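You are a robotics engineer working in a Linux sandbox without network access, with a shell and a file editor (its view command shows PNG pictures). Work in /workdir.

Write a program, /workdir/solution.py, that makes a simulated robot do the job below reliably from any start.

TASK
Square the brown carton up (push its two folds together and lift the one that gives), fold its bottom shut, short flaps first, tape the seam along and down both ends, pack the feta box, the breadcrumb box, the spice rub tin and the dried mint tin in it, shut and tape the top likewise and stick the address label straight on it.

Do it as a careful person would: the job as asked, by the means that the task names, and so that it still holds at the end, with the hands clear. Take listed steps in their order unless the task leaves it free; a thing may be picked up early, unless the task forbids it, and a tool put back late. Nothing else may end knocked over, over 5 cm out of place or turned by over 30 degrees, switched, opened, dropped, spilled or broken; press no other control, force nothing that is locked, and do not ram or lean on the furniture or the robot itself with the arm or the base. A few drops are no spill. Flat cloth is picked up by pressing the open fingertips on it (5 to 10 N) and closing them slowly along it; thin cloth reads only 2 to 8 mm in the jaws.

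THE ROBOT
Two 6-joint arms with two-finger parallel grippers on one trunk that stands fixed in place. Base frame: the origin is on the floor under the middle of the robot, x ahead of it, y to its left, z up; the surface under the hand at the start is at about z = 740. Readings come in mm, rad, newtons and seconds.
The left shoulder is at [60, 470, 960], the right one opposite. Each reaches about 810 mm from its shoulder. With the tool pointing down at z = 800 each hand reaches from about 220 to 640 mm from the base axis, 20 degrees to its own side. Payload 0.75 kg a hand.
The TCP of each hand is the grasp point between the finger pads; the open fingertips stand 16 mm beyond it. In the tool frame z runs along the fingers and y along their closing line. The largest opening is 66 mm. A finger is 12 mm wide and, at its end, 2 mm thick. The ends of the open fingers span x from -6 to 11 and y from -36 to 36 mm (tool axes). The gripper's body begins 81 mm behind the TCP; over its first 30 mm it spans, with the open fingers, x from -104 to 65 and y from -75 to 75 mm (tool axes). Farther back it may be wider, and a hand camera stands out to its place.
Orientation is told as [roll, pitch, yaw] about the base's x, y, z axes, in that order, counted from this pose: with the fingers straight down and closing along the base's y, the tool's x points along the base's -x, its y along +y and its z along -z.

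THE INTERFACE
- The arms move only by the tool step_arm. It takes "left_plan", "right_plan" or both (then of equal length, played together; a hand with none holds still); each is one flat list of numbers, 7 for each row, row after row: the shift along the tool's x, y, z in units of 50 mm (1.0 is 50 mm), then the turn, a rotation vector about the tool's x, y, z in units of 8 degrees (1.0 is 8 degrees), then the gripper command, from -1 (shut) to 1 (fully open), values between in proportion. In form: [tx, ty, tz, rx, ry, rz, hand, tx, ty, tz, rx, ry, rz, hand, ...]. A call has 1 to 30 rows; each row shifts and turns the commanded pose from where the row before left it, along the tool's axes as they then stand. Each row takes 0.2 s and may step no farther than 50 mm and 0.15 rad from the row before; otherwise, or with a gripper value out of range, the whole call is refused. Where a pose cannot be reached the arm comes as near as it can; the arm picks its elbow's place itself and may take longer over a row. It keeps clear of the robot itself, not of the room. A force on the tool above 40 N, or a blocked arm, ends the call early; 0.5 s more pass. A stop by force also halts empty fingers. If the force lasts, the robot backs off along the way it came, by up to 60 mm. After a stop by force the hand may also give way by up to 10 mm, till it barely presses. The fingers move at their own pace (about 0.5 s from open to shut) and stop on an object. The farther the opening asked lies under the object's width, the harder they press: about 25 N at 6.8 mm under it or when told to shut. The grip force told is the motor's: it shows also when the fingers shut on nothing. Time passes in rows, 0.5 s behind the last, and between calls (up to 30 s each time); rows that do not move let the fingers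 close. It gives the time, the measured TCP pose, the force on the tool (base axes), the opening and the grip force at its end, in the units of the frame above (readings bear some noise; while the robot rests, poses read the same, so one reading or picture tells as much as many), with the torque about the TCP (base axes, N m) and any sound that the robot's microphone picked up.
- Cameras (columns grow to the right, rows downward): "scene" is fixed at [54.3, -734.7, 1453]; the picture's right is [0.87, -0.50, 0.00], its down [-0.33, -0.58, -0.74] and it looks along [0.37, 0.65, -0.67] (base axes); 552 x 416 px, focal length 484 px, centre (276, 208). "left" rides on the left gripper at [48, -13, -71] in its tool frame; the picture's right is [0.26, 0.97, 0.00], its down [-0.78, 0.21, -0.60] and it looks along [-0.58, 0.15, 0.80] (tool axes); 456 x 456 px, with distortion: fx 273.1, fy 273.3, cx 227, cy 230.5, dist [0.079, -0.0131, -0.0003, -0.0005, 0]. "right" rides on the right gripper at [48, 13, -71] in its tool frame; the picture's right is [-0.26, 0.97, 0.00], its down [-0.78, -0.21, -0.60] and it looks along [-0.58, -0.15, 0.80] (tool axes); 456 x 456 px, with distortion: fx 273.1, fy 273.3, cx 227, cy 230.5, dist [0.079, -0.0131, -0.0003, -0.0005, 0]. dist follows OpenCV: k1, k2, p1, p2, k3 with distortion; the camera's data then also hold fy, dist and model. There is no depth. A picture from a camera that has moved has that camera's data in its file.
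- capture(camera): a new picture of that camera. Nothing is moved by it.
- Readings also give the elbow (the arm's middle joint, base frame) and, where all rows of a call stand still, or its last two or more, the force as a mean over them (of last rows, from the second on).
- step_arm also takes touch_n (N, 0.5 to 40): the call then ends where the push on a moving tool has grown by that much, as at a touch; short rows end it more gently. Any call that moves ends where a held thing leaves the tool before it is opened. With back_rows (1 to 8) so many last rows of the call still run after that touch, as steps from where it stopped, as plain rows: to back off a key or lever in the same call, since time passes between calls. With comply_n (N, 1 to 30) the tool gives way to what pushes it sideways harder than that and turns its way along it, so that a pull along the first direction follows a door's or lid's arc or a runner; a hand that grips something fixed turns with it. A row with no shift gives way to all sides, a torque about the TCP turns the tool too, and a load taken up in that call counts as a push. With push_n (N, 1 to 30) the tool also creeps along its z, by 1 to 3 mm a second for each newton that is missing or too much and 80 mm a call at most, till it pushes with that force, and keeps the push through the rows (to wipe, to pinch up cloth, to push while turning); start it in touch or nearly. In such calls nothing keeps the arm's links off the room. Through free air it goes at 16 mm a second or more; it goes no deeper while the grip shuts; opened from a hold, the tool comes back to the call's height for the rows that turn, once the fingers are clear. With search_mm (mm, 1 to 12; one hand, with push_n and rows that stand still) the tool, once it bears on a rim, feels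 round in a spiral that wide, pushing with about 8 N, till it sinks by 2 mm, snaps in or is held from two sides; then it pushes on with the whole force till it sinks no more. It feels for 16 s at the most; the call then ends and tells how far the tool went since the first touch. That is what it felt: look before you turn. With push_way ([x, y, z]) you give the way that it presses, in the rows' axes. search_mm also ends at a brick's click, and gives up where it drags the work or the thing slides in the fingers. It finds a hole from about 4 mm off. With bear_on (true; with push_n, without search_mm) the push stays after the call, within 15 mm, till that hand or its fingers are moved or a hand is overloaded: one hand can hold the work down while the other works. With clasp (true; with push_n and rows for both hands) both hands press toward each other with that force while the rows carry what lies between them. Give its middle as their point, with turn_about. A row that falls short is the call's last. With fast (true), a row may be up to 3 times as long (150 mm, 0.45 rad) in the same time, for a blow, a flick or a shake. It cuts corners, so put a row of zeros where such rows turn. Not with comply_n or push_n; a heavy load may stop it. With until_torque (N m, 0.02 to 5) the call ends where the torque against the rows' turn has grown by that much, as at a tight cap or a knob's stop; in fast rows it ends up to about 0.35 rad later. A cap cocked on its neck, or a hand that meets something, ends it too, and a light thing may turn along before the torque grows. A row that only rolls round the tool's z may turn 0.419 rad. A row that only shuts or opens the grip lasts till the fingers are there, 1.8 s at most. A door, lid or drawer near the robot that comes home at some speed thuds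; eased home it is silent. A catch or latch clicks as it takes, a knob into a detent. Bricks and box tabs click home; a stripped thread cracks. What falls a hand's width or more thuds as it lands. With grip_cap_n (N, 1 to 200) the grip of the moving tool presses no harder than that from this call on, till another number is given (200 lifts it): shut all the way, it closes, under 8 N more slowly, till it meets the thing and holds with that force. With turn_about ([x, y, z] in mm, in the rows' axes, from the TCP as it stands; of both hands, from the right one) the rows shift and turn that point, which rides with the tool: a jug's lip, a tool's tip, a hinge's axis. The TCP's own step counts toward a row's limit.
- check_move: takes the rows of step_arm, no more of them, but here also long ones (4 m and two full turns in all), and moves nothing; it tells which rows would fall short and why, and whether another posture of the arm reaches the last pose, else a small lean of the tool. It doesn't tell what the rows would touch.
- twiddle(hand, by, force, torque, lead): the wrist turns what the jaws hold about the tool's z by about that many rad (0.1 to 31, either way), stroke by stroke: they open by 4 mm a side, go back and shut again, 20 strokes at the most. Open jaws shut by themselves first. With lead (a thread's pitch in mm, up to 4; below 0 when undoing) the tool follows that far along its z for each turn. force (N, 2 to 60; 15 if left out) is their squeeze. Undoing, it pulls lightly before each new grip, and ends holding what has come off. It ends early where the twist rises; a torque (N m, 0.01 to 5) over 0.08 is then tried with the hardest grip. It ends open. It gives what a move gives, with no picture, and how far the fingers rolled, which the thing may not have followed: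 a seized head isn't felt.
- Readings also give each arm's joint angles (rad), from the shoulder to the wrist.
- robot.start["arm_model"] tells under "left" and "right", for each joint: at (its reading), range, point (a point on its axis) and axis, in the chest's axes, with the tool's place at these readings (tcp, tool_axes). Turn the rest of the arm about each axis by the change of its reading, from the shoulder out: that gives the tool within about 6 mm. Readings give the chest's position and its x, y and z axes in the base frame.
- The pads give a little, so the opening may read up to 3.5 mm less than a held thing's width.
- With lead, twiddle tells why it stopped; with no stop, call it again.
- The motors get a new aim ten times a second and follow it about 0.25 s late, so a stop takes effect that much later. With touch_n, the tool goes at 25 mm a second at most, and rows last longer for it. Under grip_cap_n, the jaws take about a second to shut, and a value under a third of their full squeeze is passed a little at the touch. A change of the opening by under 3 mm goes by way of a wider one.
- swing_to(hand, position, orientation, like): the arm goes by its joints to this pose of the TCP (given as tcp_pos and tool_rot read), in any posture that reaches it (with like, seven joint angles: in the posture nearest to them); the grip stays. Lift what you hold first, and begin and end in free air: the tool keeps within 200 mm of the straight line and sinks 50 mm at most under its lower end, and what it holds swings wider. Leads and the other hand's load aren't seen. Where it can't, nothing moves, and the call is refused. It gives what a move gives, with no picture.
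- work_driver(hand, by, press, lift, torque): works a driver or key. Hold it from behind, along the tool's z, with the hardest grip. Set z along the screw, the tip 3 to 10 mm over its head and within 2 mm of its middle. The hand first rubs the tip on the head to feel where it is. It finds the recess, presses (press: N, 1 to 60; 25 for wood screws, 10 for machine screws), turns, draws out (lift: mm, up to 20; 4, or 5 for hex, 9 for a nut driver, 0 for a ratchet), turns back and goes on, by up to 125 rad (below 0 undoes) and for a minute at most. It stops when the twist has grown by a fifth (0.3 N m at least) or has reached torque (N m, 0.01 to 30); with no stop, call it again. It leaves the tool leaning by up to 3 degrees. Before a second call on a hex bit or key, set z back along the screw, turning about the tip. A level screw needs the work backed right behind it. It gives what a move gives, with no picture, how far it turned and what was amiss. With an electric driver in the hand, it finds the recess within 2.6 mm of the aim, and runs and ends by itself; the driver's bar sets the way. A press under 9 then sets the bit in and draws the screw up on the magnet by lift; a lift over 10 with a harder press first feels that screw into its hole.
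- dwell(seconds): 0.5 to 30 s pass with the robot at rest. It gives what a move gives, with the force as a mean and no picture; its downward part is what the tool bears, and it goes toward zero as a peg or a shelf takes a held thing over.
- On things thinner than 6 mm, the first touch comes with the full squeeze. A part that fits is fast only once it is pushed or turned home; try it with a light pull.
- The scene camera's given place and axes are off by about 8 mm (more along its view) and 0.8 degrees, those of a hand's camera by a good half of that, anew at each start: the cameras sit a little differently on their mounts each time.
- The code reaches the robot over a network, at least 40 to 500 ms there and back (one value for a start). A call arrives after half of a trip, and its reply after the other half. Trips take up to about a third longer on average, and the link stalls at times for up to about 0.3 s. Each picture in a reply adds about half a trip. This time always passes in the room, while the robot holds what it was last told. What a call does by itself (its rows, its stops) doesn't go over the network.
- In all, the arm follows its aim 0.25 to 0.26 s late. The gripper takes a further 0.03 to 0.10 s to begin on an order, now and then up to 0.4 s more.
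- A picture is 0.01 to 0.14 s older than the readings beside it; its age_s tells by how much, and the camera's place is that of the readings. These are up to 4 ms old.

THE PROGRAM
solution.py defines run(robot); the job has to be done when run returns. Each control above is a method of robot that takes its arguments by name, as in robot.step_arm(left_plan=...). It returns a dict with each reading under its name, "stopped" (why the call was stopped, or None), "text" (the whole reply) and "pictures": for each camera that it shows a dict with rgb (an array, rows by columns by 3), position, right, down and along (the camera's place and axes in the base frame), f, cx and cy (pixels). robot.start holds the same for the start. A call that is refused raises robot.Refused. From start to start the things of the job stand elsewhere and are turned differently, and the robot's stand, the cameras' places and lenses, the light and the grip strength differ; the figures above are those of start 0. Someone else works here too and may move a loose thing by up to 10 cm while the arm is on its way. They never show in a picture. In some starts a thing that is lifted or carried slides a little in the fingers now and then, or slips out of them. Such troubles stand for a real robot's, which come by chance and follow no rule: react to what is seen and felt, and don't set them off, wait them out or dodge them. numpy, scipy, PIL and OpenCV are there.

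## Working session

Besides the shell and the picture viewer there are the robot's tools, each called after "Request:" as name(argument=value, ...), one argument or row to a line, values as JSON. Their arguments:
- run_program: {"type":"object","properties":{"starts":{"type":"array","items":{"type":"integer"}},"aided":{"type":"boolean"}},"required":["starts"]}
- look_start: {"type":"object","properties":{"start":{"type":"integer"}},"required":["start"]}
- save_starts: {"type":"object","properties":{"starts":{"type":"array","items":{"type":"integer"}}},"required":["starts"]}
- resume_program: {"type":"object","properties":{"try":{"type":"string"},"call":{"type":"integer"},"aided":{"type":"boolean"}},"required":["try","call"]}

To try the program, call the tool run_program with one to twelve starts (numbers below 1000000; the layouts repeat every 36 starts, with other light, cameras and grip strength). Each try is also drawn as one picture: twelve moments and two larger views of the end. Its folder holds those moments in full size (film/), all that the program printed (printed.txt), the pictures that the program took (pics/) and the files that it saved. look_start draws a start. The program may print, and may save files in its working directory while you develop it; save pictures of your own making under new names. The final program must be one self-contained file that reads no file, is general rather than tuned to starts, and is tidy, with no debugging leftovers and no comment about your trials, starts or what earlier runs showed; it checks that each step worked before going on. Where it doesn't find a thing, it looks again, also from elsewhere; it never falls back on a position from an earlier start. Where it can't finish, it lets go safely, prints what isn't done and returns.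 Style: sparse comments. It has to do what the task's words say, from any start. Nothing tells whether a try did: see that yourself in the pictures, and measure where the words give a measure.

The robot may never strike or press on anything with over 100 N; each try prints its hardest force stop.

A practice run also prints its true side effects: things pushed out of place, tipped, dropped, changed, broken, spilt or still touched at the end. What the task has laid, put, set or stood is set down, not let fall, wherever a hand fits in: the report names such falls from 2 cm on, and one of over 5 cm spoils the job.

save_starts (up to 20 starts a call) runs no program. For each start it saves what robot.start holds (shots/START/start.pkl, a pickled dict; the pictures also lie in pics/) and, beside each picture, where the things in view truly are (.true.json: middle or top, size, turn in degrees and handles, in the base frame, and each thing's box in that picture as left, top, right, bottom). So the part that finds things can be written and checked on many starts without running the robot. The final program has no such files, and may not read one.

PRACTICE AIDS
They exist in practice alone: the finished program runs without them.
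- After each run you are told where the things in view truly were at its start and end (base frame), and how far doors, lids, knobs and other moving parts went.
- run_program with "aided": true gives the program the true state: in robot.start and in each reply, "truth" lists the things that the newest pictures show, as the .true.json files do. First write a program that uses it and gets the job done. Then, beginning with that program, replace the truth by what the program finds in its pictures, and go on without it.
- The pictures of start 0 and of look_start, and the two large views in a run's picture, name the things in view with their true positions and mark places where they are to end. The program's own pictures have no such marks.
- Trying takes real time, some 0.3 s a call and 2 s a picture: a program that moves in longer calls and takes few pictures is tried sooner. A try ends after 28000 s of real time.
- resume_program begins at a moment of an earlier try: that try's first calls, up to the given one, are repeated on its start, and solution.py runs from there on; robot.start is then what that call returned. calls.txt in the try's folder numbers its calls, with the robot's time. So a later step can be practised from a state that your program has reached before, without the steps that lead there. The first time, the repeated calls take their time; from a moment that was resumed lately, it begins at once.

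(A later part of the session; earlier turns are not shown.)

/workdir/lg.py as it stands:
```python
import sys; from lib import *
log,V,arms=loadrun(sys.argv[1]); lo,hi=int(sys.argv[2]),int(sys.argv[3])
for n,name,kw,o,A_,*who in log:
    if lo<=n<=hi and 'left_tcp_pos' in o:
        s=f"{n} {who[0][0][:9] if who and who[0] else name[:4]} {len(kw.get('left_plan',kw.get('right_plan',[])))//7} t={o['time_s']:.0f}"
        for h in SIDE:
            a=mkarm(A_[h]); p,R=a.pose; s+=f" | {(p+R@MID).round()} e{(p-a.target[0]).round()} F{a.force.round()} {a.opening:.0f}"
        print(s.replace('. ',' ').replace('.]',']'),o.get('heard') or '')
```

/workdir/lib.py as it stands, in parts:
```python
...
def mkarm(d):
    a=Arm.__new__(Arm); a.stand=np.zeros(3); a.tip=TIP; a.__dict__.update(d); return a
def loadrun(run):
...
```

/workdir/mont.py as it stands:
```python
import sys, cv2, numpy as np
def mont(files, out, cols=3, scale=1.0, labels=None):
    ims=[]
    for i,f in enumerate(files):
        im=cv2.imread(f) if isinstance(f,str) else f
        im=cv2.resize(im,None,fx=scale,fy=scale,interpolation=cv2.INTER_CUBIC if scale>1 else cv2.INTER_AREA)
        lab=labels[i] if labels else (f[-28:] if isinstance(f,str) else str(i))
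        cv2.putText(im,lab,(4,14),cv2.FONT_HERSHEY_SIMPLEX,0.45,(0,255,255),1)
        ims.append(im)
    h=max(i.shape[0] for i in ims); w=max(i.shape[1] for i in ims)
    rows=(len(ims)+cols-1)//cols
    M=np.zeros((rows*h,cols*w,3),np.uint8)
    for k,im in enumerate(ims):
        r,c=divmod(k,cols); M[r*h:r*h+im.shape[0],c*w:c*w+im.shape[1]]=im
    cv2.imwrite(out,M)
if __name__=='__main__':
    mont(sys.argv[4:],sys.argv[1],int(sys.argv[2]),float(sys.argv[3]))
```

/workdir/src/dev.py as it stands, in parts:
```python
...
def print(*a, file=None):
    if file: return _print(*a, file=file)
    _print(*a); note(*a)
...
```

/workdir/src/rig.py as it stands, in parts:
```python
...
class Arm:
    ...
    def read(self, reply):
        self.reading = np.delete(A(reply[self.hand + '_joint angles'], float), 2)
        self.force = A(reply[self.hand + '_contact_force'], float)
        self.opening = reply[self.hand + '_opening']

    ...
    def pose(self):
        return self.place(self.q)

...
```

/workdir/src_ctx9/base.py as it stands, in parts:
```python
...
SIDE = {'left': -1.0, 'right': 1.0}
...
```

Request:
run_program(
  starts=[25,3,11,16,29,7],
  aided=true,
)

```text
start 25: the program ran to its end; ended at 819 s after 309 calls; force stops 0; side effects: none; picture: runs/061_start25/film.png
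truly, at the start (base frame, mm): brown carton middle [460.0, -163.0, 742.0], turned -90.0 degrees; feta box middle [443.0, 239.0, 766.0], turned -92.0 degrees; brown carton inside top [415.0, -163.0, 823.0], turned -90.0 degrees; breadcrumb box middle [347.0, 243.0, 768.0], turned -92.0 degrees; spice rub tin middle [439.0, 129.0, 767.0], turned 178.0 degrees; dried mint tin middle [343.0, 133.0, 769.0], turned 178.0 degrees; address label middle [581.0, 60.0, 815.0], turned -90.0 degrees; goods board middle [393.0, 193.0, 744.0], turned 178.0 degrees; brown carton left bottom flap middle [372.0, -128.0, 748.0], turned to 0.0 degrees (shut 90.0, open 0.0); brown carton front bottom flap middle [368.0, -163.0, 742.0], turned to 0.0 degrees (shut 90.0, open 0.0); brown carton left wall middle [459.0, -128.0, 748.0], turned to 2.0 degrees (shut 90.0, open 0.0); label feeder middle [607.0, 60.0, 777.0], turned -90.0 degrees; brown carton back bottom flap middle [369.0, -323.0, 751.0], turned to 0.0 degrees (shut 90.0, open 0.0); brown carton right bottom flap middle [373.0, -358.0, 745.0], turned to -0.0 degrees (shut 90.0, open 0.0); brown carton back wall middle [460.0, -323.0, 751.0], turned to 178.0 degrees (shut 90.0, open 0.0); brown carton left top flap middle [547.0, -127.0, 748.0], turned to 0.0 degrees (shut 90.0, open 0.0)
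truly, at the end (base frame, mm): brown carton middle [296.0, -304.0, 871.0], turned -29.0 degrees; feta box middle [443.0, 239.0, 766.0], turned -92.0 degrees; brown carton inside top [337.0, -232.0, 916.0], turned -29.0 degrees; breadcrumb box middle [347.0, 243.0, 768.0], turned -92.0 degrees; spice rub tin middle [439.0, 129.0, 767.0], turned 178.0 degrees; dried mint tin middle [343.0, 133.0, 769.0], turned 178.0 degrees; brown carton front bottom flap middle [316.0, -268.0, 922.0], turned to 90.3 degrees (shut 90.0, open 0.0); brown carton right bottom flap middle [406.0, -270.0, 918.0], turned to 90.1 degrees (shut 90.0, open 0.0); brown carton right wall middle [441.0, -291.0, 871.0], turned to 87.6 degrees (shut 90.0, open 0.0); brown carton back bottom flap middle [362.0, -200.0, 922.0], turned to 90.3 degrees (shut 90.0, open 0.0); brown carton left bottom flap middle [272.0, -198.0, 918.0], turned to 90.1 degrees (shut 90.0, open 0.0); brown carton back wall middle [382.0, -164.0, 871.0], turned to 92.4 degrees (shut 90.0, open 0.0); brown carton front top flap middle [297.0, -303.0, 780.0], turned to 0.9 degrees (shut 90.0, open 0.0); brown carton right top flap middle [441.0, -292.0, 784.0], turned to -0.0 degrees (shut 90.0, open 0.0); brown carton left wall middle [238.0, -176.0, 871.0], turned to 87.6 degrees (shut 90.0, open 0.0); brown carton back top flap middle [382.0, -165.0, 780.0], turned to 0.6 degrees (shut 90.0, open 0.0)
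truly, parts that move: brown carton left bottom flap turns from 90 (shut) to 0 (open) degrees: 0 at the start, 0 to 145.8 on the way, 90.1 at the end; brown carton front bottom flap turns from 90 (shut) to 0 (open) degrees: 0 at the start, -1 to 90.3 on the way, 90.3 at the end; brown carton left wall turns from 90 (shut) to 0 (open) degrees: 2 at the start, 2 to 135 on the way, 87.6 at the end; brown carton back bottom flap turns from 90 (shut) to 0 (open) degrees: 0 at the start, 0 to 90.3 on the way, 90.3 at the end; brown carton right bottom flap turns from 90 (shut) to 0 (open) degrees: -0 at the start, -0 to 144.4 on the way, 90.1 at the end; brown carton back wall turns from 90 (shut) to 0 (open) degrees: 178 at the start, 45 to 178 on the way, 92.4 at the end; brown carton left top flap turns from 90 (shut) to 0 (open) degrees: 0 at the start, 0 to 0 on the way, -0 at the end; brown carton right wall turns from 90 (shut) to 0 (open) degrees: 2 at the start, 2 to 135 on the way, 87.6 at the end
D0@33/60s
D1@84/196s
D2@97/235s
D3@182/466s
217 SOUND ['draw_tape'] snap
267 SOUND ['draw_tape'] snap
D4@286/746s
Trouble: the right arm finds no room to work
Trouble: the right arm finds no room to work
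Trouble: the right arm finds no room to work
306 FAILED the carton is not turned over ['turn', 'turn_over']

start 3: the program ran to its end; ended at 600 s after 258 calls; force stops 0; side effects: none; picture: runs/061_start3/film.png
truly, at the start (base frame, mm): feta box middle [428.0, 229.0, 766.0], turned -94.0 degrees; brown carton inside top [415.0, -141.0, 823.0], turned -125.0 degrees; breadcrumb box middle [332.0, 236.0, 768.0], turned -94.0 degrees; spice rub tin middle [420.0, 120.0, 767.0], turned 176.0 degrees; dried mint tin middle [324.0, 127.0, 769.0], turned 176.0 degrees; address label middle [591.0, 68.0, 815.0], turned -95.0 degrees; brown carton back bottom flap middle [285.0, -245.0, 751.0], turned to 0.0 degrees (shut 90.0, open 0.0); brown carton front bottom flap middle [377.0, -114.0, 742.0], turned to 0.0 degrees (shut 90.0, open 0.0); brown carton left bottom flap middle [400.0, -87.0, 748.0], turned to 0.0 degrees (shut 90.0, open 0.0); brown carton right bottom flap middle [269.0, -276.0, 745.0], turned to -0.0 degrees (shut 90.0, open 0.0); brown carton back wall middle [360.0, -297.0, 751.0], turned to 178.0 degrees (shut 90.0, open 0.0); brown carton left wall middle [472.0, -137.0, 748.0], turned to 2.0 degrees (shut 90.0, open 0.0); brown carton right wall middle [340.0, -326.0, 745.0], turned to 2.0 degrees (shut 90.0, open 0.0); goods board middle [376.0, 185.0, 744.0], turned 176.0 degrees; brown carton back top flap middle [435.0, -349.0, 751.0], turned to 0.0 degrees (shut 90.0, open 0.0); brown carton front top flap middle [527.0, -218.0, 742.0], turned to 0.0 degrees (shut 90.0, open 0.0)
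truly, at the end (base frame, mm): brown carton middle [327.0, -262.0, 871.0], turned -48.0 degrees; feta box middle [428.0, 229.0, 766.0], turned -94.0 degrees; brown carton inside top [388.0, -208.0, 916.0], turned -48.0 degrees; breadcrumb box middle [332.0, 236.0, 768.0], turned -94.0 degrees; address label middle [591.0, 68.0, 815.0], turned -95.0 degrees; brown carton right bottom flap middle [440.0, -266.0, 918.0], turned to 90.0 degrees (shut 90.0, open 0.0); brown carton front bottom flap middle [358.0, -235.0, 922.0], turned to 90.3 degrees (shut 90.0, open 0.0); brown carton right wall middle [467.0, -296.0, 871.0], turned to 89.1 degrees (shut 90.0, open 0.0); brown carton back bottom flap middle [421.0, -182.0, 922.0], turned to 90.3 degrees (shut 90.0, open 0.0); brown carton left bottom flap middle [338.0, -152.0, 918.0], turned to 90.0 degrees (shut 90.0, open 0.0); brown carton back wall middle [451.0, -155.0, 871.0], turned to 90.9 degrees (shut 90.0, open 0.0); brown carton right top flap middle [467.0, -296.0, 784.0], turned to 0.1 degrees (shut 90.0, open 0.0); brown carton front top flap middle [328.0, -262.0, 780.0], turned to 0.7 degrees (shut 90.0, open 0.0); brown carton left wall middle [312.0, -121.0, 871.0], turned to 89.1 degrees (shut 90.0, open 0.0); goods board middle [376.0, 185.0, 744.0], turned 176.0 degrees
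truly, parts that move: brown carton back bottom flap turns from 90 (shut) to 0 (open) degrees: 0 at the start, 0 to 90.3 on the way, 90.3 at the end; brown carton front bottom flap turns from 90 (shut) to 0 (open) degrees: 0 at the start, -0.1 to 90.3 on the way, 90.3 at the end; brown carton left bottom flap turns from 90 (shut) to 0 (open) degrees: 0 at the start, 0 to 142.4 on the way, 90 at the end; brown carton right bottom flap turns from 90 (shut) to 0 (open) degrees: -0 at the start, -0 to 144.1 on the way, 90 at the end; brown carton back wall turns from 90 (shut) to 0 (open) degrees: 178 at the start, 45 to 178 on the way, 90.9 at the end; brown carton left wall turns from 90 (shut) to 0 (open) degrees: 2 at the start, 2 to 135 on the way, 89.1 at the end; brown carton right wall turns from 90 (shut) to 0 (open) degrees: 2 at the start, 2 to 135 on the way, 89.1 at the end; brown carton back top flap turns from 90 (shut) to 0 (open) degrees: 0 at the start, 0 to 2.4 on the way, 0.4 at the end
D0@33/50s
D1@88/186s
D2@102/221s
D3@146/324s
182 SOUND ['draw_tape'] snap
D4@200/451s
255 FAILED the carton is not turned over ['turn', 'turn_over']

start 11: the program ran to its end; ended at 249 s after 86 calls; force stops 0; side effects: none; picture: runs/061_start11/film.png
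truly, at the start (base frame, mm): feta box middle [335.0, 109.0, 766.0], turned -3.0 degrees; brown carton inside top [381.0, -257.0, 823.0], turned -4.0 degrees; breadcrumb box middle [330.0, 14.0, 768.0], turned -3.0 degrees; spice rub tin middle [445.0, 103.0, 767.0], turned -93.0 degrees; dried mint tin middle [439.0, 7.0, 769.0], turned -93.0 degrees; address label middle [576.0, 25.0, 815.0], turned -92.0 degrees; brown carton front bottom flap middle [378.0, -304.0, 742.0], turned to 0.0 degrees (shut 90.0, open 0.0); brown carton left bottom flap middle [343.0, -297.0, 748.0], turned to 0.0 degrees (shut 90.0, open 0.0); brown carton back bottom flap middle [537.0, -314.0, 751.0], turned to 0.0 degrees (shut 90.0, open 0.0); brown carton left wall middle [349.0, -210.0, 748.0], turned to 2.0 degrees (shut 90.0, open 0.0); brown carton back wall middle [543.0, -223.0, 751.0], turned to 178.0 degrees (shut 90.0, open 0.0); brown carton front top flap middle [390.0, -121.0, 742.0], turned to 0.0 degrees (shut 90.0, open 0.0); brown carton left top flap middle [354.0, -123.0, 748.0], turned to 0.0 degrees (shut 90.0, open 0.0); brown carton back top flap middle [549.0, -132.0, 751.0], turned to 0.0 degrees (shut 90.0, open 0.0); goods board middle [380.0, 59.0, 744.0], turned -93.0 degrees; carton leaflet middle [758.0, -290.0, 873.0], turned -95.0 degrees
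truly, at the end (base frame, mm): brown carton middle [391.0, -251.0, 742.0], turned -50.0 degrees; feta box middle [335.0, 109.0, 766.0], turned -3.0 degrees; brown carton inside top [357.0, -280.0, 823.0], turned -50.0 degrees; breadcrumb box middle [330.0, 14.0, 768.0], turned -3.0 degrees; spice rub tin middle [445.0, 103.0, 767.0], turned -93.0 degrees; dried mint tin middle [439.0, 7.0, 769.0], turned -93.0 degrees; address label middle [576.0, 25.0, 815.0], turned -92.0 degrees; brown carton back bottom flap middle [423.0, -433.0, 751.0], turned to 0.4 degrees (shut 90.0, open 0.0); brown carton front bottom flap middle [321.0, -310.0, 742.0], turned to 0.1 degrees (shut 90.0, open 0.0); brown carton left bottom flap middle [302.0, -280.0, 748.0], turned to 0.0 degrees (shut 90.0, open 0.0); brown carton back wall middle [494.0, -374.0, 751.0], turned to 178.0 degrees (shut 90.0, open 0.0); brown carton left wall middle [369.0, -224.0, 748.0], turned to 2.0 degrees (shut 90.0, open 0.0); brown carton back top flap middle [564.0, -316.0, 752.0], turned to -0.7 degrees (shut 90.0, open 0.0); brown carton front top flap middle [462.0, -193.0, 742.0], turned to 0.0 degrees (shut 90.0, open 0.0); brown carton left top flap middle [436.0, -168.0, 748.0], turned to 0.4 degrees (shut 90.0, open 0.0)
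truly, parts that move: brown carton front bottom flap turns from 90 (shut) to 0 (open) degrees: 0 at the start, 0 to 0.1 on the way, 0.1 at the end; brown carton left bottom flap turns from 90 (shut) to 0 (open) degrees: 0 at the start, 0 to 0 on the way, 0 at the end; brown carton back bottom flap turns from 90 (shut) to 0 (open) degrees: 0 at the start, 0 to 0.5 on the way, 0.4 at the end; brown carton left wall turns from 90 (shut) to 0 (open) degrees: 2 at the start, 2 to 2 on the way, 2 at the end; brown carton back wall turns from 90 (shut) to 0 (open) degrees: 178 at the start, 178 to 178 on the way, 178 at the end; brown carton front top flap turns from 90 (shut) to 0 (open) degrees: 0 at the start, 0 to 0 on the way, 0 at the end; brown carton left top flap turns from 90 (shut) to 0 (open) degrees: 0 at the start, 0 to 0.4 on the way, 0.4 at the end; brown carton back top flap turns from 90 (shut) to 0 (open) degrees: 0 at the start, -0.7 to 0 on the way, -0.7 at the end
D0@33/52s
83 FAILED the carton is not in sight ['square', 'square_up', 'inspect']

start 16: the program ran to its end; ended at 943 s after 383 calls; force stops 0; side effects: none; picture: runs/061_start16/film.png
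truly, at the start (base frame, mm): brown carton middle [423.0, -169.0, 742.0], turned -96.0 degrees; feta box middle [308.0, 27.0, 766.0], turned 92.0 degrees; brown carton inside top [379.0, -164.0, 823.0], turned -96.0 degrees; breadcrumb box middle [403.0, 30.0, 768.0], turned 92.0 degrees; spice rub tin middle [304.0, 136.0, 767.0], turned 2.0 degrees; dried mint tin middle [400.0, 139.0, 769.0], turned 2.0 degrees; address label middle [573.0, 103.0, 815.0], turned -110.0 degrees; goods board middle [354.0, 76.0, 744.0], turned 2.0 degrees; brown carton left bottom flap middle [340.0, -125.0, 748.0], turned to 0.0 degrees (shut 90.0, open 0.0); brown carton front bottom flap middle [332.0, -159.0, 742.0], turned to 0.0 degrees (shut 90.0, open 0.0); brown carton left wall middle [427.0, -135.0, 748.0], turned to 2.0 degrees (shut 90.0, open 0.0); brown carton back bottom flap middle [315.0, -318.0, 751.0], turned to 0.0 degrees (shut 90.0, open 0.0); brown carton back wall middle [405.0, -328.0, 751.0], turned to 178.0 degrees (shut 90.0, open 0.0); brown carton right bottom flap middle [314.0, -353.0, 745.0], turned to -0.0 degrees (shut 90.0, open 0.0); brown carton left top flap middle [514.0, -144.0, 748.0], turned to 0.0 degrees (shut 90.0, open 0.0); brown carton front top flap middle [514.0, -180.0, 742.0], turned to 0.0 degrees (shut 90.0, open 0.0)
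truly, at the end (base frame, mm): brown carton middle [290.0, -303.0, 871.0], turned -31.0 degrees; brown carton inside top [332.0, -233.0, 916.0], turned -31.0 degrees; breadcrumb box middle [404.0, 31.0, 768.0], turned 91.0 degrees; spice rub tin middle [306.0, 139.0, 767.0], turned 1.0 degrees; dried mint tin middle [402.0, 141.0, 769.0], turned 1.0 degrees; brown carton right bottom flap middle [401.0, -273.0, 918.0], turned to 90.1 degrees (shut 90.0, open 0.0); brown carton front bottom flap middle [311.0, -268.0, 922.0], turned to 90.3 degrees (shut 90.0, open 0.0); brown carton right wall middle [435.0, -295.0, 871.0], turned to 87.7 degrees (shut 90.0, open 0.0); brown carton back bottom flap middle [359.0, -201.0, 922.0], turned to 90.3 degrees (shut 90.0, open 0.0); brown carton left bottom flap middle [269.0, -196.0, 918.0], turned to 90.1 degrees (shut 90.0, open 0.0); brown carton back wall middle [380.0, -166.0, 871.0], turned to 92.3 degrees (shut 90.0, open 0.0); brown carton right top flap middle [435.0, -295.0, 784.0], turned to 0.0 degrees (shut 90.0, open 0.0); brown carton front top flap middle [290.0, -302.0, 780.0], turned to 0.6 degrees (shut 90.0, open 0.0); brown carton left wall middle [235.0, -173.0, 871.0], turned to 87.7 degrees (shut 90.0, open 0.0); brown carton back top flap middle [380.0, -167.0, 780.0], turned to 0.7 degrees (shut 90.0, open 0.0)
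truly, parts that move: brown carton left bottom flap turns from 90 (shut) to 0 (open) degrees: 0 at the start, 0 to 145.6 on the way, 90.1 at the end; brown carton front bottom flap turns from 90 (shut) to 0 (open) degrees: 0 at the start, -0.8 to 90.3 on the way, 90.3 at the end; brown carton left wall turns from 90 (shut) to 0 (open) degrees: 2 at the start, 2 to 135.1 on the way, 87.7 at the end; brown carton back bottom flap turns from 90 (shut) to 0 (open) degrees: 0 at the start, -1.3 to 90.3 on the way, 90.3 at the end; brown carton back wall turns from 90 (shut) to 0 (open) degrees: 178 at the start, 45 to 178 on the way, 92.3 at the end; brown carton right bottom flap turns from 90 (shut) to 0 (open) degrees: -0 at the start, -0 to 144.7 on the way, 90.1 at the end; brown carton left top flap turns from 90 (shut) to 0 (open) degrees: 0 at the start, 0 to 0 on the way, 0 at the end; brown carton front top flap turns from 90 (shut) to 0 (open) degrees: 0 at the start, 0 to 0.6 on the way, 0.6 at the end
D0@33/57s
Trouble: the fold did not give
D1@154/358s
D2@170/398s
D3@268/638s
304 SOUND ['draw_tape'] snap
D4@324/778s
380 FAILED the carton is not turned over ['turn', 'turn_over']

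start 29: the program ran to its end; ended at 584 s after 272 calls; force stops 0; side effects: none; picture: runs/061_start29/film.png
truly, at the start (base frame, mm): brown carton middle [461.0, -258.0, 742.0], turned -78.0 degrees; feta box middle [360.0, 63.0, 766.0], turned -3.0 degrees; brown carton inside top [417.0, -267.0, 823.0], turned -78.0 degrees; breadcrumb box middle [354.0, -33.0, 768.0], turned -3.0 degrees; spice rub tin middle [470.0, 57.0, 767.0], turned -93.0 degrees; dried mint tin middle [464.0, -39.0, 769.0], turned -93.0 degrees; address label middle [591.0, -29.0, 815.0], turned -112.0 degrees; brown carton left bottom flap middle [368.0, -242.0, 748.0], turned to 0.0 degrees (shut 90.0, open 0.0); brown carton front bottom flap middle [372.0, -277.0, 742.0], turned to 0.0 degrees (shut 90.0, open 0.0); brown carton left wall middle [453.0, -223.0, 748.0], turned to 2.0 degrees (shut 90.0, open 0.0); goods board middle [405.0, 12.0, 744.0], turned -93.0 degrees; brown carton back bottom flap middle [405.0, -433.0, 751.0], turned to 0.0 degrees (shut 90.0, open 0.0); brown carton back wall middle [495.0, -414.0, 751.0], turned to 178.0 degrees (shut 90.0, open 0.0); brown carton left top flap middle [539.0, -205.0, 748.0], turned to 0.0 degrees (shut 90.0, open 0.0); brown carton front top flap middle [550.0, -238.0, 742.0], turned to 0.0 degrees (shut 90.0, open 0.0); brown carton right bottom flap middle [417.0, -467.0, 745.0], turned to -0.0 degrees (shut 90.0, open 0.0)
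truly, at the end (base frame, mm): brown carton middle [365.0, -191.0, 746.0], turned -107.0 degrees; feta box middle [360.0, 63.0, 766.0], turned -3.0 degrees; brown carton inside top [322.0, -181.0, 828.0], turned -107.0 degrees; breadcrumb box middle [355.0, -31.0, 768.0], turned -4.0 degrees; spice rub tin middle [470.0, 57.0, 767.0], turned -93.0 degrees; dried mint tin middle [465.0, -43.0, 769.0], turned -93.0 degrees; address label middle [591.0, -29.0, 815.0], turned -112.0 degrees; brown carton back top flap middle [406.0, -371.0, 753.0], turned to -0.3 degrees (shut 90.0, open 0.0); brown carton back wall middle [318.0, -344.0, 753.0], turned to 176.9 degrees (shut 90.0, open 0.0); brown carton right top flap middle [392.0, -403.0, 743.0], turned to 0.6 degrees (shut 90.0, open 0.0); brown carton right wall middle [308.0, -378.0, 743.0], turned to 3.1 degrees (shut 90.0, open 0.0); brown carton back bottom flap middle [231.0, -318.0, 752.0], turned to 0.4 degrees (shut 90.0, open 0.0); brown carton right bottom flap middle [225.0, -352.0, 743.0], turned to 0.0 degrees (shut 90.0, open 0.0); brown carton front top flap middle [453.0, -218.0, 747.0], turned to 0.6 degrees (shut 90.0, open 0.0); brown carton left top flap middle [459.0, -183.0, 756.0], turned to -0.3 degrees (shut 90.0, open 0.0); brown carton left wall middle [375.0, -158.0, 756.0], turned to 3.1 degrees (shut 90.0, open 0.0)
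truly, parts that move: brown carton left bottom flap turns from 90 (shut) to 0 (open) degrees: 0 at the start, -0.3 to 0.5 on the way, -0.3 at the end; brown carton front bottom flap turns from 90 (shut) to 0 (open) degrees: 0 at the start, -0.1 to 1 on the way, 0.6 at the end; brown carton left wall turns from 90 (shut) to 0 (open) degrees: 2 at the start, 2 to 95.4 on the way, 3.1 at the end; brown carton back bottom flap turns from 90 (shut) to 0 (open) degrees: 0 at the start, 0 to 0.7 on the way, 0.4 at the end; brown carton back wall turns from 90 (shut) to 0 (open) degrees: 178 at the start, 84.6 to 178 on the way, 176.9 at the end; brown carton left top flap turns from 90 (shut) to 0 (open) degrees: 0 at the start, -0.4 to 0 on the way, -0.3 at the end; brown carton front top flap turns from 90 (shut) to 0 (open) degrees: 0 at the start, 0 to 1 on the way, 0.6 at the end; brown carton right bottom flap turns from 90 (shut) to 0 (open) degrees: -0 at the start, -0.2 to 1.1 on the way, 0 at the end
D0@33/52s
Trouble: the fold did not give
Trouble: the carton did not show from close by
269 FAILED the carton does not square up ['square', 'square_up']

start 7: the program ran to its end; ended at 603 s after 257 calls; force stops 0; side effects: none; picture: runs/061_start7/film.png
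truly, at the start (base frame, mm): brown carton middle [422.0, -60.0, 742.0], turned -90.0 degrees; feta box middle [425.0, 255.0, 766.0], turned 177.0 degrees; brown carton inside top [377.0, -60.0, 823.0], turned -90.0 degrees; breadcrumb box middle [431.0, 351.0, 768.0], turned 177.0 degrees; spice rub tin middle [315.0, 261.0, 767.0], turned 87.0 degrees; dried mint tin middle [321.0, 357.0, 769.0], turned 87.0 degrees; address label middle [581.0, 160.0, 815.0], turned -90.0 degrees; brown carton left bottom flap middle [335.0, -25.0, 748.0], turned to 0.0 degrees (shut 90.0, open 0.0); brown carton front bottom flap middle [331.0, -60.0, 742.0], turned to 0.0 degrees (shut 90.0, open 0.0); goods board middle [380.0, 306.0, 744.0], turned 87.0 degrees; brown carton left wall middle [422.0, -25.0, 748.0], turned to 2.0 degrees (shut 90.0, open 0.0); brown carton back bottom flap middle [331.0, -220.0, 751.0], turned to 0.0 degrees (shut 90.0, open 0.0); brown carton back wall middle [422.0, -220.0, 751.0], turned to 178.0 degrees (shut 90.0, open 0.0); brown carton right bottom flap middle [335.0, -255.0, 745.0], turned to -0.0 degrees (shut 90.0, open 0.0); brown carton left top flap middle [509.0, -25.0, 748.0], turned to 0.0 degrees (shut 90.0, open 0.0); brown carton front top flap middle [513.0, -60.0, 742.0], turned to 0.0 degrees (shut 90.0, open 0.0)
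truly, at the end (base frame, mm): brown carton middle [298.0, -302.0, 871.0], turned -29.0 degrees; brown carton inside top [338.0, -231.0, 916.0], turned -29.0 degrees; spice rub tin middle [315.0, 261.0, 767.0], turned 87.0 degrees; dried mint tin middle [321.0, 357.0, 769.0], turned 87.0 degrees; brown carton front bottom flap middle [317.0, -267.0, 922.0], turned to 90.3 degrees (shut 90.0, open 0.0); brown carton right bottom flap middle [408.0, -268.0, 918.0], turned to 90.0 degrees (shut 90.0, open 0.0); brown carton right wall middle [442.0, -290.0, 871.0], turned to 87.6 degrees (shut 90.0, open 0.0); brown carton back bottom flap middle [363.0, -198.0, 922.0], turned to 90.3 degrees (shut 90.0, open 0.0); brown carton left bottom flap middle [273.0, -197.0, 918.0], turned to 90.1 degrees (shut 90.0, open 0.0); brown carton back wall middle [383.0, -163.0, 871.0], turned to 92.4 degrees (shut 90.0, open 0.0); brown carton front top flap middle [298.0, -302.0, 780.0], turned to 0.9 degrees (shut 90.0, open 0.0); brown carton left wall middle [239.0, -175.0, 871.0], turned to 87.6 degrees (shut 90.0, open 0.0); brown carton right top flap middle [442.0, -290.0, 784.0], turned to -0.0 degrees (shut 90.0, open 0.0); goods board middle [380.0, 306.0, 744.0], turned 87.0 degrees; brown carton back top flap middle [383.0, -163.0, 780.0], turned to 0.2 degrees (shut 90.0, open 0.0); brown carton left top flap middle [239.0, -175.0, 784.0], turned to -0.0 degrees (shut 90.0, open 0.0)
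truly, parts that move: brown carton left bottom flap turns from 90 (shut) to 0 (open) degrees: 0 at the start, 0 to 144.9 on the way, 90.1 at the end; brown carton front bottom flap turns from 90 (shut) to 0 (open) degrees: 0 at the start, -1.2 to 90.3 on the way, 90.3 at the end; brown carton left wall turns from 90 (shut) to 0 (open) degrees: 2 at the start, 2 to 135 on the way, 87.6 at the end; brown carton back bottom flap turns from 90 (shut) to 0 (open) degrees: 0 at the start, 0 to 90.3 on the way, 90.3 at the end; brown carton back wall turns from 90 (shut) to 0 (open) degrees: 178 at the start, 45 to 178 on the way, 92.4 at the end; brown carton right bottom flap turns from 90 (shut) to 0 (open) degrees: -0 at the start, -0 to 145 on the way, 90 at the end; brown carton left top flap turns from 90 (shut) to 0 (open) degrees: 0 at the start, 0 to 0 on the way, -0 at the end; brown carton front top flap turns from 90 (shut) to 0 (open) degrees: 0 at the start, -0.1 to 0.9 on the way, 0.9 at the end
D0@33/50s
D1@81/171s
D2@94/205s
D3@176/407s
213 SOUND ['draw_tape'] snap
D4@232/535s
Trouble: the right arm finds no room to work
Trouble: the right arm finds no room to work
Trouble: the right arm finds no room to work
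254 FAILED the carton is not turned over ['turn', 'turn_over']
```

```bash
cd /workdir; for s in 25 3; do echo == $s; grep -v 'feta\|bread\|spice\|mint\|label' runs/061_start$s/notes.txt | sed 's/ see carton / C /; s/ see tape gun / G /; s/\.0,/,/g; s/\.0\]/]/g'| cut -c1-150; done
```

```text
== 25
32 G 15 0.95 [ 442. -570.   -0.] mv=32 err=0,-0,-0.2
32 C 15 0.29 [ 465. -243.  -90.] mv=27 err=5,-1,-0.2 0.0 2
D0@33/60s
35 G 1 0.94 [ 443. -572.   -0.] mv=2 err=1,-2,-0.4
40 G 1 0.87 [ 442. -573.   -0.] mv=1 err=0,-3,-0.2
54 G 1 0.91 [ 430. -737.   -2.] mv=12 err=-0,-3,-0.2
58 C 1 0.22 [ 471. -238.  -89.] mv=11 err=11,4,1.3 0.0 2
83 C 2 0.23 [ 415. -292.  -85.] mv=1 err=-1,6,1.1 90 92
D1@84/196s
96 C 2 0.37 [ 387. -217.  -53.] mv=1 err=-3,2,-1.8 [0, -3] [0, 0] 0 0 0 0
D2@97/235s
125 C 2 0.29 [ 263. -320.  -51.] mv=0 err=-127,-104,-0.3 [90, 90] [90, 0] 0 0 87 86
138 C 2 0.28 [ 338. -231.  -30.] mv=0 err=-1,1,-0.2 [90, 90] [-3, 0] 0 -1 87 86
165 C 2 0.32 [ 339. -230.  -31.] mv=0 err=-1,3,-1.7 [90, 90] [-3, 0] 0 -1 92 88
181 C 2 0.26 [ 338. -231.  -31.] mv=1 err=-2,2,-1.1 [90, 90] [51, 51] 52 52 89 89
D3@182/466s
187 G 1 0.92 [ 432. -737.   -2.] mv=2 err=1,-3,0.2
189 G 1 0.87 [ 430. -737.   -2.] mv=1 err=-0,-3,0.2
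217 SOUND ['draw_tape'] snap
231 G 1 0.89 [ 436. -733.   -5.] mv=7 err=0,-4,-0.6
236 C 2 0.24 [ 339. -235.  -29.] mv=1 err=-0,-1,0.9 [90, 90] [90, 69] 90 90 90 90
241 G 1 0.93 [ 436. -732.   -4.] mv=1 err=-0,-4,-0.4
243 G 1 0.86 [ 436. -732.   -4.] mv=1 err=-0,-4,-0.2
267 SOUND ['draw_tape'] snap
280 G 1 0.93 [ 436. -730.   -7.] mv=9 err=1,-4,0.1
285 C 2 0.28 [ 339. -234.  -29.] mv=0 err=-0,0,1.0 [90, 90] [90, 90] 90 90 90 90
D4@286/746s
Trouble: the right arm finds no room to work
288 back_off
293 C 2 0.29 [ 340. -232.  -30.] mv=1 err=0,2,-0.4 [90, 90] [90, 66] 90 90 90 90
Trouble: the right arm finds no room to work
295 back_off
299 C 2 0.29 [ 340. -232.  -30.] mv=0 err=0,2,-0.2 [90, 90] [90, 66] 90 90 90 90
Trouble: the right arm finds no room to work
301 back_off
306 C 2 0.28 [ 340. -232.  -30.] mv=0 err=0,2,-0.2 [90, 90] [90, 66] 90 90 90 90
306 FAILED the carton is not turned over ['turn', 'turn_over']
306 back_off
== 3
32 G 15 0.88 [ 430. -551.    3.] mv=29 err=-4,0,0.4
32 C 15 0.29 [ 401. -235. -125.] mv=133 err=-5,-4,0.1 0.0 2
D0@33/50s
35 G 1 0.93 [ 429. -553.    3.] mv=4 err=-5,-2,-0.4
38 G 1 0.91 [ 428. -554.    2.] mv=1 err=-6,-3,-0.6
52 G 1 0.94 [ 431. -731.   -6.] mv=3 err=-6,-2,0.4
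62 C 2 0.30 [ 409. -231. -100.] mv=0 err=-5,-1,1.2 0 2
65 C 1 0.24 [ 414. -228.  -99.] mv=8 err=-0,3,1.8 0 2
87 C 2 0.25 [ 422. -292.  -86.] mv=0 err=-6,5,0.7 90 92
D1@88/186s
101 C 2 0.39 [ 390. -216.  -52.] mv=1 err=-6,1,-0.2 [0, 0] [-3, 0] 0 0 0 0
D2@102/221s
129 C 2 0.38 [ 390. -213.  -52.] mv=1 err=-6,3,-0.2 [90, 90] [-3, 3] 0 0 86 86
145 C 2 0.30 [ 387. -217.  -49.] mv=0 err=-7,2,0.4 [90, 90] [51, 51] 52 52 88 88
D3@146/324s
151 G 1 0.93 [ 431. -731.   -5.] mv=1 err=-6,-2,0.6
156 G 1 0.88 [ 430. -731.   -6.] mv=2 err=-7,-2,0.4
182 SOUND ['draw_tape'] snap
194 G 1 0.93 [ 431. -728.   -5.] mv=2 err=-6,-2,0.0
199 C 2 0.34 [ 388. -216.  -50.] mv=1 err=-7,1,0.2 [90, 90] [90, 90] 90 90 90 90
D4@200/451s
218 C 2 0.31 [ 387. -216.  -50.] mv=0 err=-7,1,0.2 [90, 90] [90, 90] 90 90 90 90
236 C 2 0.29 [ 382. -208.  -48.] mv=0 err=-7,0,-0.0 [90, 90] [90, 90] 90 90 90 90
255 C 2 0.30 [ 382. -208.  -48.] mv=0 err=-7,1,-0.0 [90, 90] [90, 90] 90 90 90 90
255 FAILED the carton is not turned over ['turn', 'turn_over']
255 back_off
```

```bash
cd /workdir; cat > nt.sh <<'EOF'
#!/bin/bash
# nt.sh RUN lo hi [pattern]
awk -v lo=$2 -v hi=$3 '($1+0>=lo && $1+0<=hi)' /workdir/runs/$1/notes.txt | grep -v "${4:-XXXX}" | sed 's/ see carton / C /; s/ see tape gun / G /; s/ see / /; s/\.0,/,/g; s/\.0\]/]/g; s/\. \+/ /g; s/\.\]/]/g; s/\[ /[/g'| cut -c1-150
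EOF
chmod +x nt.sh; for s in 16 7; do echo == $s; ./nt.sh 061_start$s 55 400 'tape gun'; done; echo == 11;  ./nt.sh 061_start11 32 400 'tape gun'; echo == 29; ./nt.sh 061_start29 32 400 'tape gun'; python3 lg.py 061_start25 97 126
```

```text
== 16
60 C 2 0.29 [378 -301 -94] mv=0 err=-2,-2,-0.3 0 2
69 C 2 0.27 [376 -308 -81] mv=0 err=-1,-2,-0.6 0 2
80 C 2 0.28 [377 -309 -79] mv=0 err=0,-3,1.5 0 2
91 C 2 0.27 [374 -308 -79] mv=0 err=-2,-3,1.1 0 2
102 C 2 0.27 [376 -309 -78] mv=0 err=-1,-3,2.2 0 2
105 C 1 0.18 [372 -304 -79] mv=10 err=-5,2,1.0 0 2
117 back_off
123 C 2 0.28 [373 -292 -77] mv=0 err=-4,14,3.4 0 2
126 C 1 0.23 [372 -276 -75] mv=21 err=-4,30,5.3 0 2
153 C 2 0.20 [399 -355 -67] mv=1 err=22,-50,12.7 90 92
169 C 2 0.38 [388 -220 -53] mv=1 err=-0,-2,-0.1 [0, 0] [0, 0] -1 0 1 0
203 C 2 0.31 [258 -321 -54] mv=0 err=-130,-100,0.3 [90, 90] [90, 0] -1 0 86 86
220 C 2 0.33 [336 -235 -34] mv=1 err=-1,1,-0.2 [90, 90] [-3, 0] -1 -1 92 86
252 C 2 0.33 [336 -232 -32] mv=0 err=0,1,-0.8 [90, 90] [-3, 0] -1 -1 92 88
267 C 2 0.30 [334 -233 -32] mv=0 err=-1,1,-0.4 [90, 90] [51, 51] 52 52 89 89
304 SOUND ['draw_tape'] snap
323 C 2 0.35 [334 -233 -32] mv=0 err=-1,1,-0.4 [90, 90] [90, 90] 90 90 90 90
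342 C 2 0.32 [334 -233 -32] mv=0 err=-1,1,-0.5 [90, 90] [90, 90] 90 90 90 90
361 C 2 0.31 [334 -233 -32] mv=0 err=-1,1,-0.4 [90, 90] [90, 90] 90 90 90 90
380 C 2 0.32 [334 -233 -32] mv=0 err=-1,1,-0.4 [90, 90] [90, 90] 90 90 90 90
380 FAILED the carton is not turned over ['turn', 'turn_over']
380 back_off
== 7
55 C 1 0.24 [423 -138 -88] mv=9 err=1,0,1.9 0.0 2
80 C 2 0.25 [419 -296 -85] mv=0 err=-0,2,0.7 90 92
93 C 2 0.36 [389 -220 -51] mv=0 err=-2,-2,0.1 [0, 0] [0, 0] 0 0 0 0
121 C 2 0.29 [262 -322 -51] mv=0 err=-130,-104,-0.0 [90, 90] [90, 0] 0 0 86 87
134 C 2 0.30 [339 -233 -31] mv=1 err=-3,-1,-0.0 [90, 90] [-3, 0] 0 -1 91 87
159 C 2 0.31 [339 -231 -30] mv=0 err=-2,-1,-0.2 [90, 90] [-3, 0] 0 -1 88 88
175 C 2 0.29 [341 -233 -29] mv=0 err=0,-1,0.0 [90, 90] [51, 51] 52 52 89 89
213 SOUND ['draw_tape'] snap
231 C 2 0.32 [338 -233 -30] mv=0 err=-2,-0,0.0 [90, 90] [90, 90] 90 90 90 90
234 back_off
240 C 2 0.29 [339 -233 -30] mv=0 err=-2,-0,0.0 [90, 90] [90, 90] 90 90 90 90
242 back_off
247 C 2 0.29 [339 -233 -30] mv=0 err=-2,-0,0.0 [90, 90] [90, 90] 90 90 90 90
249 back_off
254 C 2 0.30 [339 -233 -29] mv=0 err=-1,-1,0.2 [90, 90] [90, 90] 90 90 90 90
254 FAILED the carton is not turned over ['turn', 'turn_over']
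254 back_off
== 11
32 feta box 15 0.86 [337 113 -4] mv=68 err=2,4,-0.8
32 breadcrumb box 15 0.79 [331 16 -3] mv=135 err=1,2,0.0
32 spice rub tin 15 0.72 [447 107 0] mv=52 err=2,4,-0.0
32 dried mint tin 15 0.84 [442 11 0] mv=127 err=3,4,-0.0
32 address label 15 0.84 [577 29 -2] mv=54 err=1,4,0.5
32 C 15 0.31 [467 -214 -4] mv=271 err=5,4,0.3 0.0
61 C 2 0.33 [469 -252 -3] mv=0 err=6,-35,1.3 0
83 FAILED the carton is not in sight ['square', 'square_up', 'inspect']
83 back_off
== 29
32 feta box 15 0.81 [357 64 -3] mv=80 err=-3,1,0.4
32 breadcrumb box 15 0.89 [352 -32 -3] mv=171 err=-2,1,0.4
32 spice rub tin 15 0.85 [468 59 0] mv=99 err=-2,2,-0.0
32 dried mint tin 15 0.85 [463 -37 0] mv=179 err=-1,2,-0.0
32 address label 15 0.80 [589 -26 -22] mv=125 err=-2,3,-0.1
32 C 15 0.26 [478 -335 -77] mv=126 err=1,1,0.6 0.0 2
63 C 2 0.27 [401 -366 -81] mv=0 err=1,-2,0.9 0 2
74 C 2 0.28 [376 -343 -82] mv=0 err=3,0,0.5 0 2
83 C 2 0.29 [374 -343 -82] mv=4 err=1,-0,0.3 0 2
94 C 2 0.28 [373 -344 -81] mv=0 err=-0,-0,0.6 0 2
97 C 1 0.22 [378 -340 -81] mv=8 err=5,3,1.3 0 2
110 back_off
116 C 2 0.24 [356 -317 -75] mv=0 err=3,1,0.7 18 21
119 C 1 0.25 [357 -311 -75] mv=7 err=4,7,1.0 18 21
146 C 2 0.18 [368 -327 -72] mv=5 err=-1,3,0.0 24 24
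149 C 1 0.19 [372 -332 -72] mv=8 err=4,-2,-0.2 24 24
176 C 2 0.18 [396 -355 -66] mv=0 err=-1,0,0.9 24 23
179 MISS carton 1 0.15 [396 -355 -66] mv=0 err=-1,0,0.9 24 23
179 back_off
182 C 1 0.25 [397 -355 -66] mv=1 err=-1,0,0.9 24 23
182 back_off
187 C 2 0.21 [397 -355 -66] mv=0 err=-1,0,0.9 24 23
190 MISS carton 1 0.15 [397 -355 -66] mv=0 err=-1,0,0.9 24 23
217 C 2 0.19 [403 -356 -66] mv=0 err=4,2,0.6 18 22
220 MISS carton 1 0.16 [403 -356 -66] mv=0 err=4,2,0.6 18 22
247 C 2 0.17 [407 -165 -106] mv=0 err=48,39,-0.3 6 29
258 C 2 0.25 [341 -265 -107] mv=0 err=-0,2,-0.3 6 5
269 C 2 0.25 [344 -264 -107] mv=0 err=2,2,-0.2 0 3
269 FAILED the carton does not square up ['square', 'square_up']
269 back_off
98 fold_shor 11 t=244 | [319 -86 977] e[ 1 -1  0] F[ 0 -2  3] 0 | [ 285 -281 1231] e[-1  0  5] F[-0  2 -0] 66 
99 fold_shor 12 t=247 | [318 -86 973] e[-0 -1 -4] F[-0 -1  3] 0 | [ 506 -313  976] e[1 0 1] F[2 0 2] 0 
100 fold_shor 2 t=248 | [330 -99 976] e[ 1  1 -1] F[-3 10 -1] 0 | [ 495 -299  977] e[ 1 -0  2] F[11  1 -1] 0 
101 fold_shor 1 t=249 | [ 331 -100  977] e[ 1 -0  0] F[-3  9 -0] 0 | [ 494 -297  975] e[-0  1 -1] F[13  1  0] 0 
102 fold_shor 12 t=253 | [ 364 -144  929] e[ 2 -1  9] F[ 0 -2  7] 0 | [ 462 -252  921] e[1 3 3] F[2 1 7] 0 
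103 fold_shor 3 t=254 | [ 363 -141  908] e[ 1  1 -5] F[ 4 -8 17] 0 | [ 461 -252  920] e[-0  3  2] F[1 1 6] 0 
104 fold_shor 6 t=256 | [ 363 -141  908] e[ 1  1 -5] F[ 2 -5 20] 0 | [ 470 -268  971] e[-1  1 -1] F[-1 -0 -4] 0 
105 crease_sh 4 t=258 | [ 363 -141  908] e[ 1  1 -5] F[ 2 -6 19] 0 | [ 445 -294  962] e[-1  0  1] F[-1 -0 -5] 0 
106 crease_sh 12 t=261 | [ 363 -141  908] e[ 1  1 -4] F[  6 -10  18] 0 | [ 444 -288  893] e[-2  5  1] F[4 9 1] 0 
107 crease_sh 0 t=269 | [ 363 -141  909] e[ 1  1 -4] F[ 4 -7 18] 0 | [ 443 -289  894] e[-2  4  2] F[0 7 1] 0 
108 crease_sh 8 t=272 | [ 363 -141  908] e[ 1  1 -5] F[ 2 -2 19] 0 | [ 435 -279  936] e[1 0 0] F[-2 -0 -4] 0 
109 crease_sh 3 t=273 | [ 363 -141  908] e[ 1  1 -5] F[ 2 -3 20] 0 | [ 436 -281 1006] e[ 1 -1  1] F[-0  0 -4] 0 
110 unpin 12 t=276 | [312 -80 973] e[-1 -1  0] F[  3 -10  -1] 0 | [ 436 -280 1008] e[ 1 -1  3] F[ 0 -1 -4] 0 
111 back_left 16 t=280 | [288 -88 897] e[-1 -2  1] F[ 2 -3  2] 0 | [ 437 -280 1010] e[ 2 -1  4] F[ 2  1 -4] 0 
112 back_left 2 t=282 | [ 308 -114  894] e[-1 -1 -1] F[-2  9  4] 0 | [ 437 -280 1010] e[ 2 -1  4] F[ 2  1 -2] 0 
113 back_left 1 t=283 | [ 309 -114  894] e[ 0 -1 -1] F[ 1 -4  2] 0 | [ 436 -280 1010] e[ 1 -1  4] F[ 2  0 -2] 0 
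114 back_left 2 t=284 | [ 315 -121  894] e[-0  0 -2] F[-3  9  4] 0 | [ 437 -280 1011] e[ 2 -1  5] F[ 3  1 -2] 0 
115 crease_sh 28 t=290 | [ 316 -122  894] e[ 1 -0 -2] F[-1  5  2] 0 | [ 331 -139  960] e[ 2  1 -0] F[-0  1  2] 0 
116 crease_sh 1 t=292 | [ 316 -122  894] e[ 1 -0 -2] F[-1  4  3] 0 | [ 328 -138  961] e[-1  2  0] F[5 9 0] 0 
117 crease_sh 12 t=295 | [ 316 -122  893] e[ 1 -1 -2] F[-4  9  5] 0 | [ 334 -144  894] e[ 5 -4  2] F[ 6 -2  3] 0 
118 crease_sh 0 t=303 | [ 316 -122  893] e[ 1 -1 -2] F[-3  8  4] 0 | [ 333 -144  894] e[ 4 -4  2] F[ 6 -2  0] 0 
119 crease_sh 8 t=305 | [ 316 -122  894] e[ 1 -1 -2] F[0 3 1] 0 | [ 340 -153  937] e[0 1 1] F[-0 -2 -4] 0 
120 crease_sh 3 t=306 | [ 316 -122  893] e[ 1 -1 -2] F[-1  2  2] 0 | [ 340 -153 1006] e[-0  2  0] F[ 0 -2 -5] 0 
121 withdraw 3 t=308 | [299 -99 897] e[ 2 -1  1] F[ 1 -7 -6] 0 | [ 340 -153 1007] e[-0  1  1] F[-1  0 -5] 0 
122 inspect 19 t=313 | [297 -98 898] e[ 0 -0  2] F[ 2 -6 -4] 0 | [ 280 -283 1226] e[0 0 0] F[ 1  2 -2] 66 
123 inspect 19 t=317 | [ 275  -13 1160] e[-1 -0  4] F[-1  2 -6] 66 | [ 280 -284 1227] e[ 0 -0  1] F[ 1  2 -1] 66 
126 reach_lon 16 t=323 | [ 276  -12 1163] e[-0  0  7] F[-1 -0 -4] 66 | [ 217 -296  995] e[1 0 1] F[6 2 1] 0 
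```

```bash
cd /workdir; python3 lg.py 061_start3 200 214; python3 - <<'EOF'
exec(open('/workdir/lib.py').read())
log,V,arms=loadrun('061_start3')
for n,name,kw,o,A_,who in log:
    if 202<=n<=211:
        print(n,[ (h,np.degrees(mkarm(A_[h]).q).round(), mkarm(A_[h]).pose[1][:,2].round(2)) for h in SIDE])
EOF
ls runs/061_start3/film; cat runs/061_start3/calls.txt | sed -n '200,212p' | cut -c1-150
```

```text
201 clasp_and 30 t=459 | [ 291 -104  957] e[-1 -1  0] F[ 1 -0  3] 0 | [ 277 -287 1227] e[-2 -3  1] F[-0 -1 -6] 66 
202 clasp_and 2 t=460 | [ 289 -102  899] e[-1 -0  2] F[ 1 -2  3] 0 | [ 277 -287 1227] e[-2 -3  1] F[-1 -0 -7] 66 
203 clasp_and 20 t=465 | [ 289 -102  898] e[-1 -0  0] F[-0  0  3] 0 | [ 484 -332  897] e[-1 -1 -1] F[4 1 2] 62 
204 clasp_and 3 t=466 | [ 289 -102  898] e[-11  11  50] F[0 1 2] 0 | [ 482 -327  879] e[ 6 -7 32] F[ 3 -1  3] 62 
205 clasp_and 1 t=466 | [ 289 -102  898] e[-11  11  51] F[-0  0  3] 0 | [ 475 -321  849] e[-1 -1  1] F[ 2 -0  2] 62 
206 clasp_and 1 t=467 | [ 289 -102  897] e[-11  11  49] F[-0  0  3] 0 | [ 474 -321  847] e[-1 -1 -0] F[ 4 -1  3] 62 
207 clasp_and 1 t=468 | [ 289 -102  897] e[-11  11  49] F[-1  0  2] 0 | [ 474 -321  847] e[-1 -1 -0] F[ 4 -1  2] 62 
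208 clasp_and 6 t=469 | [ 289 -102  897] e[-21  23  49] F[-0  1  2] 0 | [ 473 -317  849] e[ 7 -8  2] F[13 -0 -4] 62 
209 clasp_and 30 t=476 | [ 288 -102 1128] e[-58   4 185] F[ 0 -0 -5] 0 | [ 449 -338  973] e[ 13 -13  29] F[-10   2   1] 62 
210 clasp_and 25 t=481 | [ 276 -110 1038] e[-45  10 210] F[ 0 -2  3] 0 | [ 484 -322  860] e[ 15 -12  32] F[1 0 3] 62 
211 clasp_and 5 t=483 | [ 272 -108 1014] e[-49  12 198] F[ 1 -1  3] 0 | [ 487 -333  846] e[ 19 -23  31] F[-10   0   2] 62 
212 clasp_and 4 t=484 | [ 258 -103 1012] e[-54   6 194] F[  3 -10  -2] 0 | [ 499 -352  849] e[ 21 -31  32] F[-13   1   2] 62 
213 clasp_and 2 t=485 | [ 242  -86 1039] e[-57   7 192] F[ 2 -9 -2] 0 | [ 512 -369  886] e[ 21 -32  39] F[-6  2 -2] 62 
214 inspect 20 t=490 | [ 241  -84 1039] e[-58   8 191] F[ 2 -7 -2] 0 | [ 304 -303 1178] e[ 18 -21  29] F[6 3 7] 66 
202 [('left', array([ 77.,  33., 101.,  52., -33., 143.]), array([ 0.61, -0.71, -0.34])), ('right', array([ 40., -11.,  65.,  -0., 114.,   2.]), array([ 0.17,  0.13, -0.98]))]
203 [('left', array([ 77.,  33., 101.,  52., -33., 143.]), array([ 0.61, -0.72, -0.34])), ('right', array([ -1.,  51.,  60.,  47., 113.,  49.]), array([-0.58,  0.68, -0.44]))]
204 [('left', array([ 77.,  33., 101.,  52., -33., 143.]), array([ 0.61, -0.72, -0.34])), ('right', array([ -1.,  52.,  62.,  47., 111.,  48.]), array([-0.58,  0.69, -0.44]))]
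205 [('left', array([ 77.,  33., 101.,  52., -33., 143.]), array([ 0.61, -0.71, -0.34])), ('right', array([  0.,  54.,  65.,  46., 107.,  44.]), array([-0.58,  0.68, -0.44]))]
206 [('left', array([ 77.,  33., 101.,  52., -33., 143.]), array([ 0.61, -0.71, -0.34])), ('right', array([  0.,  54.,  65.,  46., 107.,  44.]), array([-0.58,  0.68, -0.44]))]
207 [('left', array([ 77.,  33., 101.,  52., -33., 143.]), array([ 0.61, -0.71, -0.34])), ('right', array([  0.,  54.,  65.,  46., 107.,  44.]), array([-0.58,  0.68, -0.44]))]
208 [('left', array([ 77.,  33., 101.,  52., -33., 143.]), array([ 0.61, -0.71, -0.34])), ('right', array([  1.,  54.,  65.,  46., 107.,  44.]), array([-0.59,  0.68, -0.44]))]
209 [('left', array([ 68.,  11.,  97.,   4., -13.,  72.]), array([ 0.38, -0.92, -0.09])), ('right', array([ -7.,  40.,  83.,  69., 116., -51.]), array([-0.44,  0.9 , -0.03]))]
210 [('left', array([ 79.,  19.,  94.,  85., -27., -77.]), array([ 0.61, -0.73, -0.31])), ('right', array([  -0.,   52.,   65.,   47.,  107., -134.]), array([-0.55,  0.71, -0.44]))]
211 [('left', array([ 79.,  20.,  96.,  81., -27., -71.]), array([ 0.6 , -0.73, -0.33])), ('right', array([  -2.,   53.,   65.,   47.,  106., -134.]), array([-0.53,  0.71, -0.45]))]
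00_0s.png
01_30s.png
02_80s.png
03_107s.png
04_139s.png
05_178s.png
06_211s.png
07_268s.png
08_325s.png
09_404s.png
10_507s.png
11_600s.png
200 452.4 s capture
201 459.3 s step_arm
202 460.3 s step_arm
203 464.9 s step_arm
204 465.7 s step_arm
205 466.5 s step_arm
206 467.3 s step_arm
207 468.1 s step_arm
208 468.9 s step_arm
209 475.5 s step_arm
210 481.1 s step_arm
211 482.7 s step_arm
212 484.1 s step_arm
```

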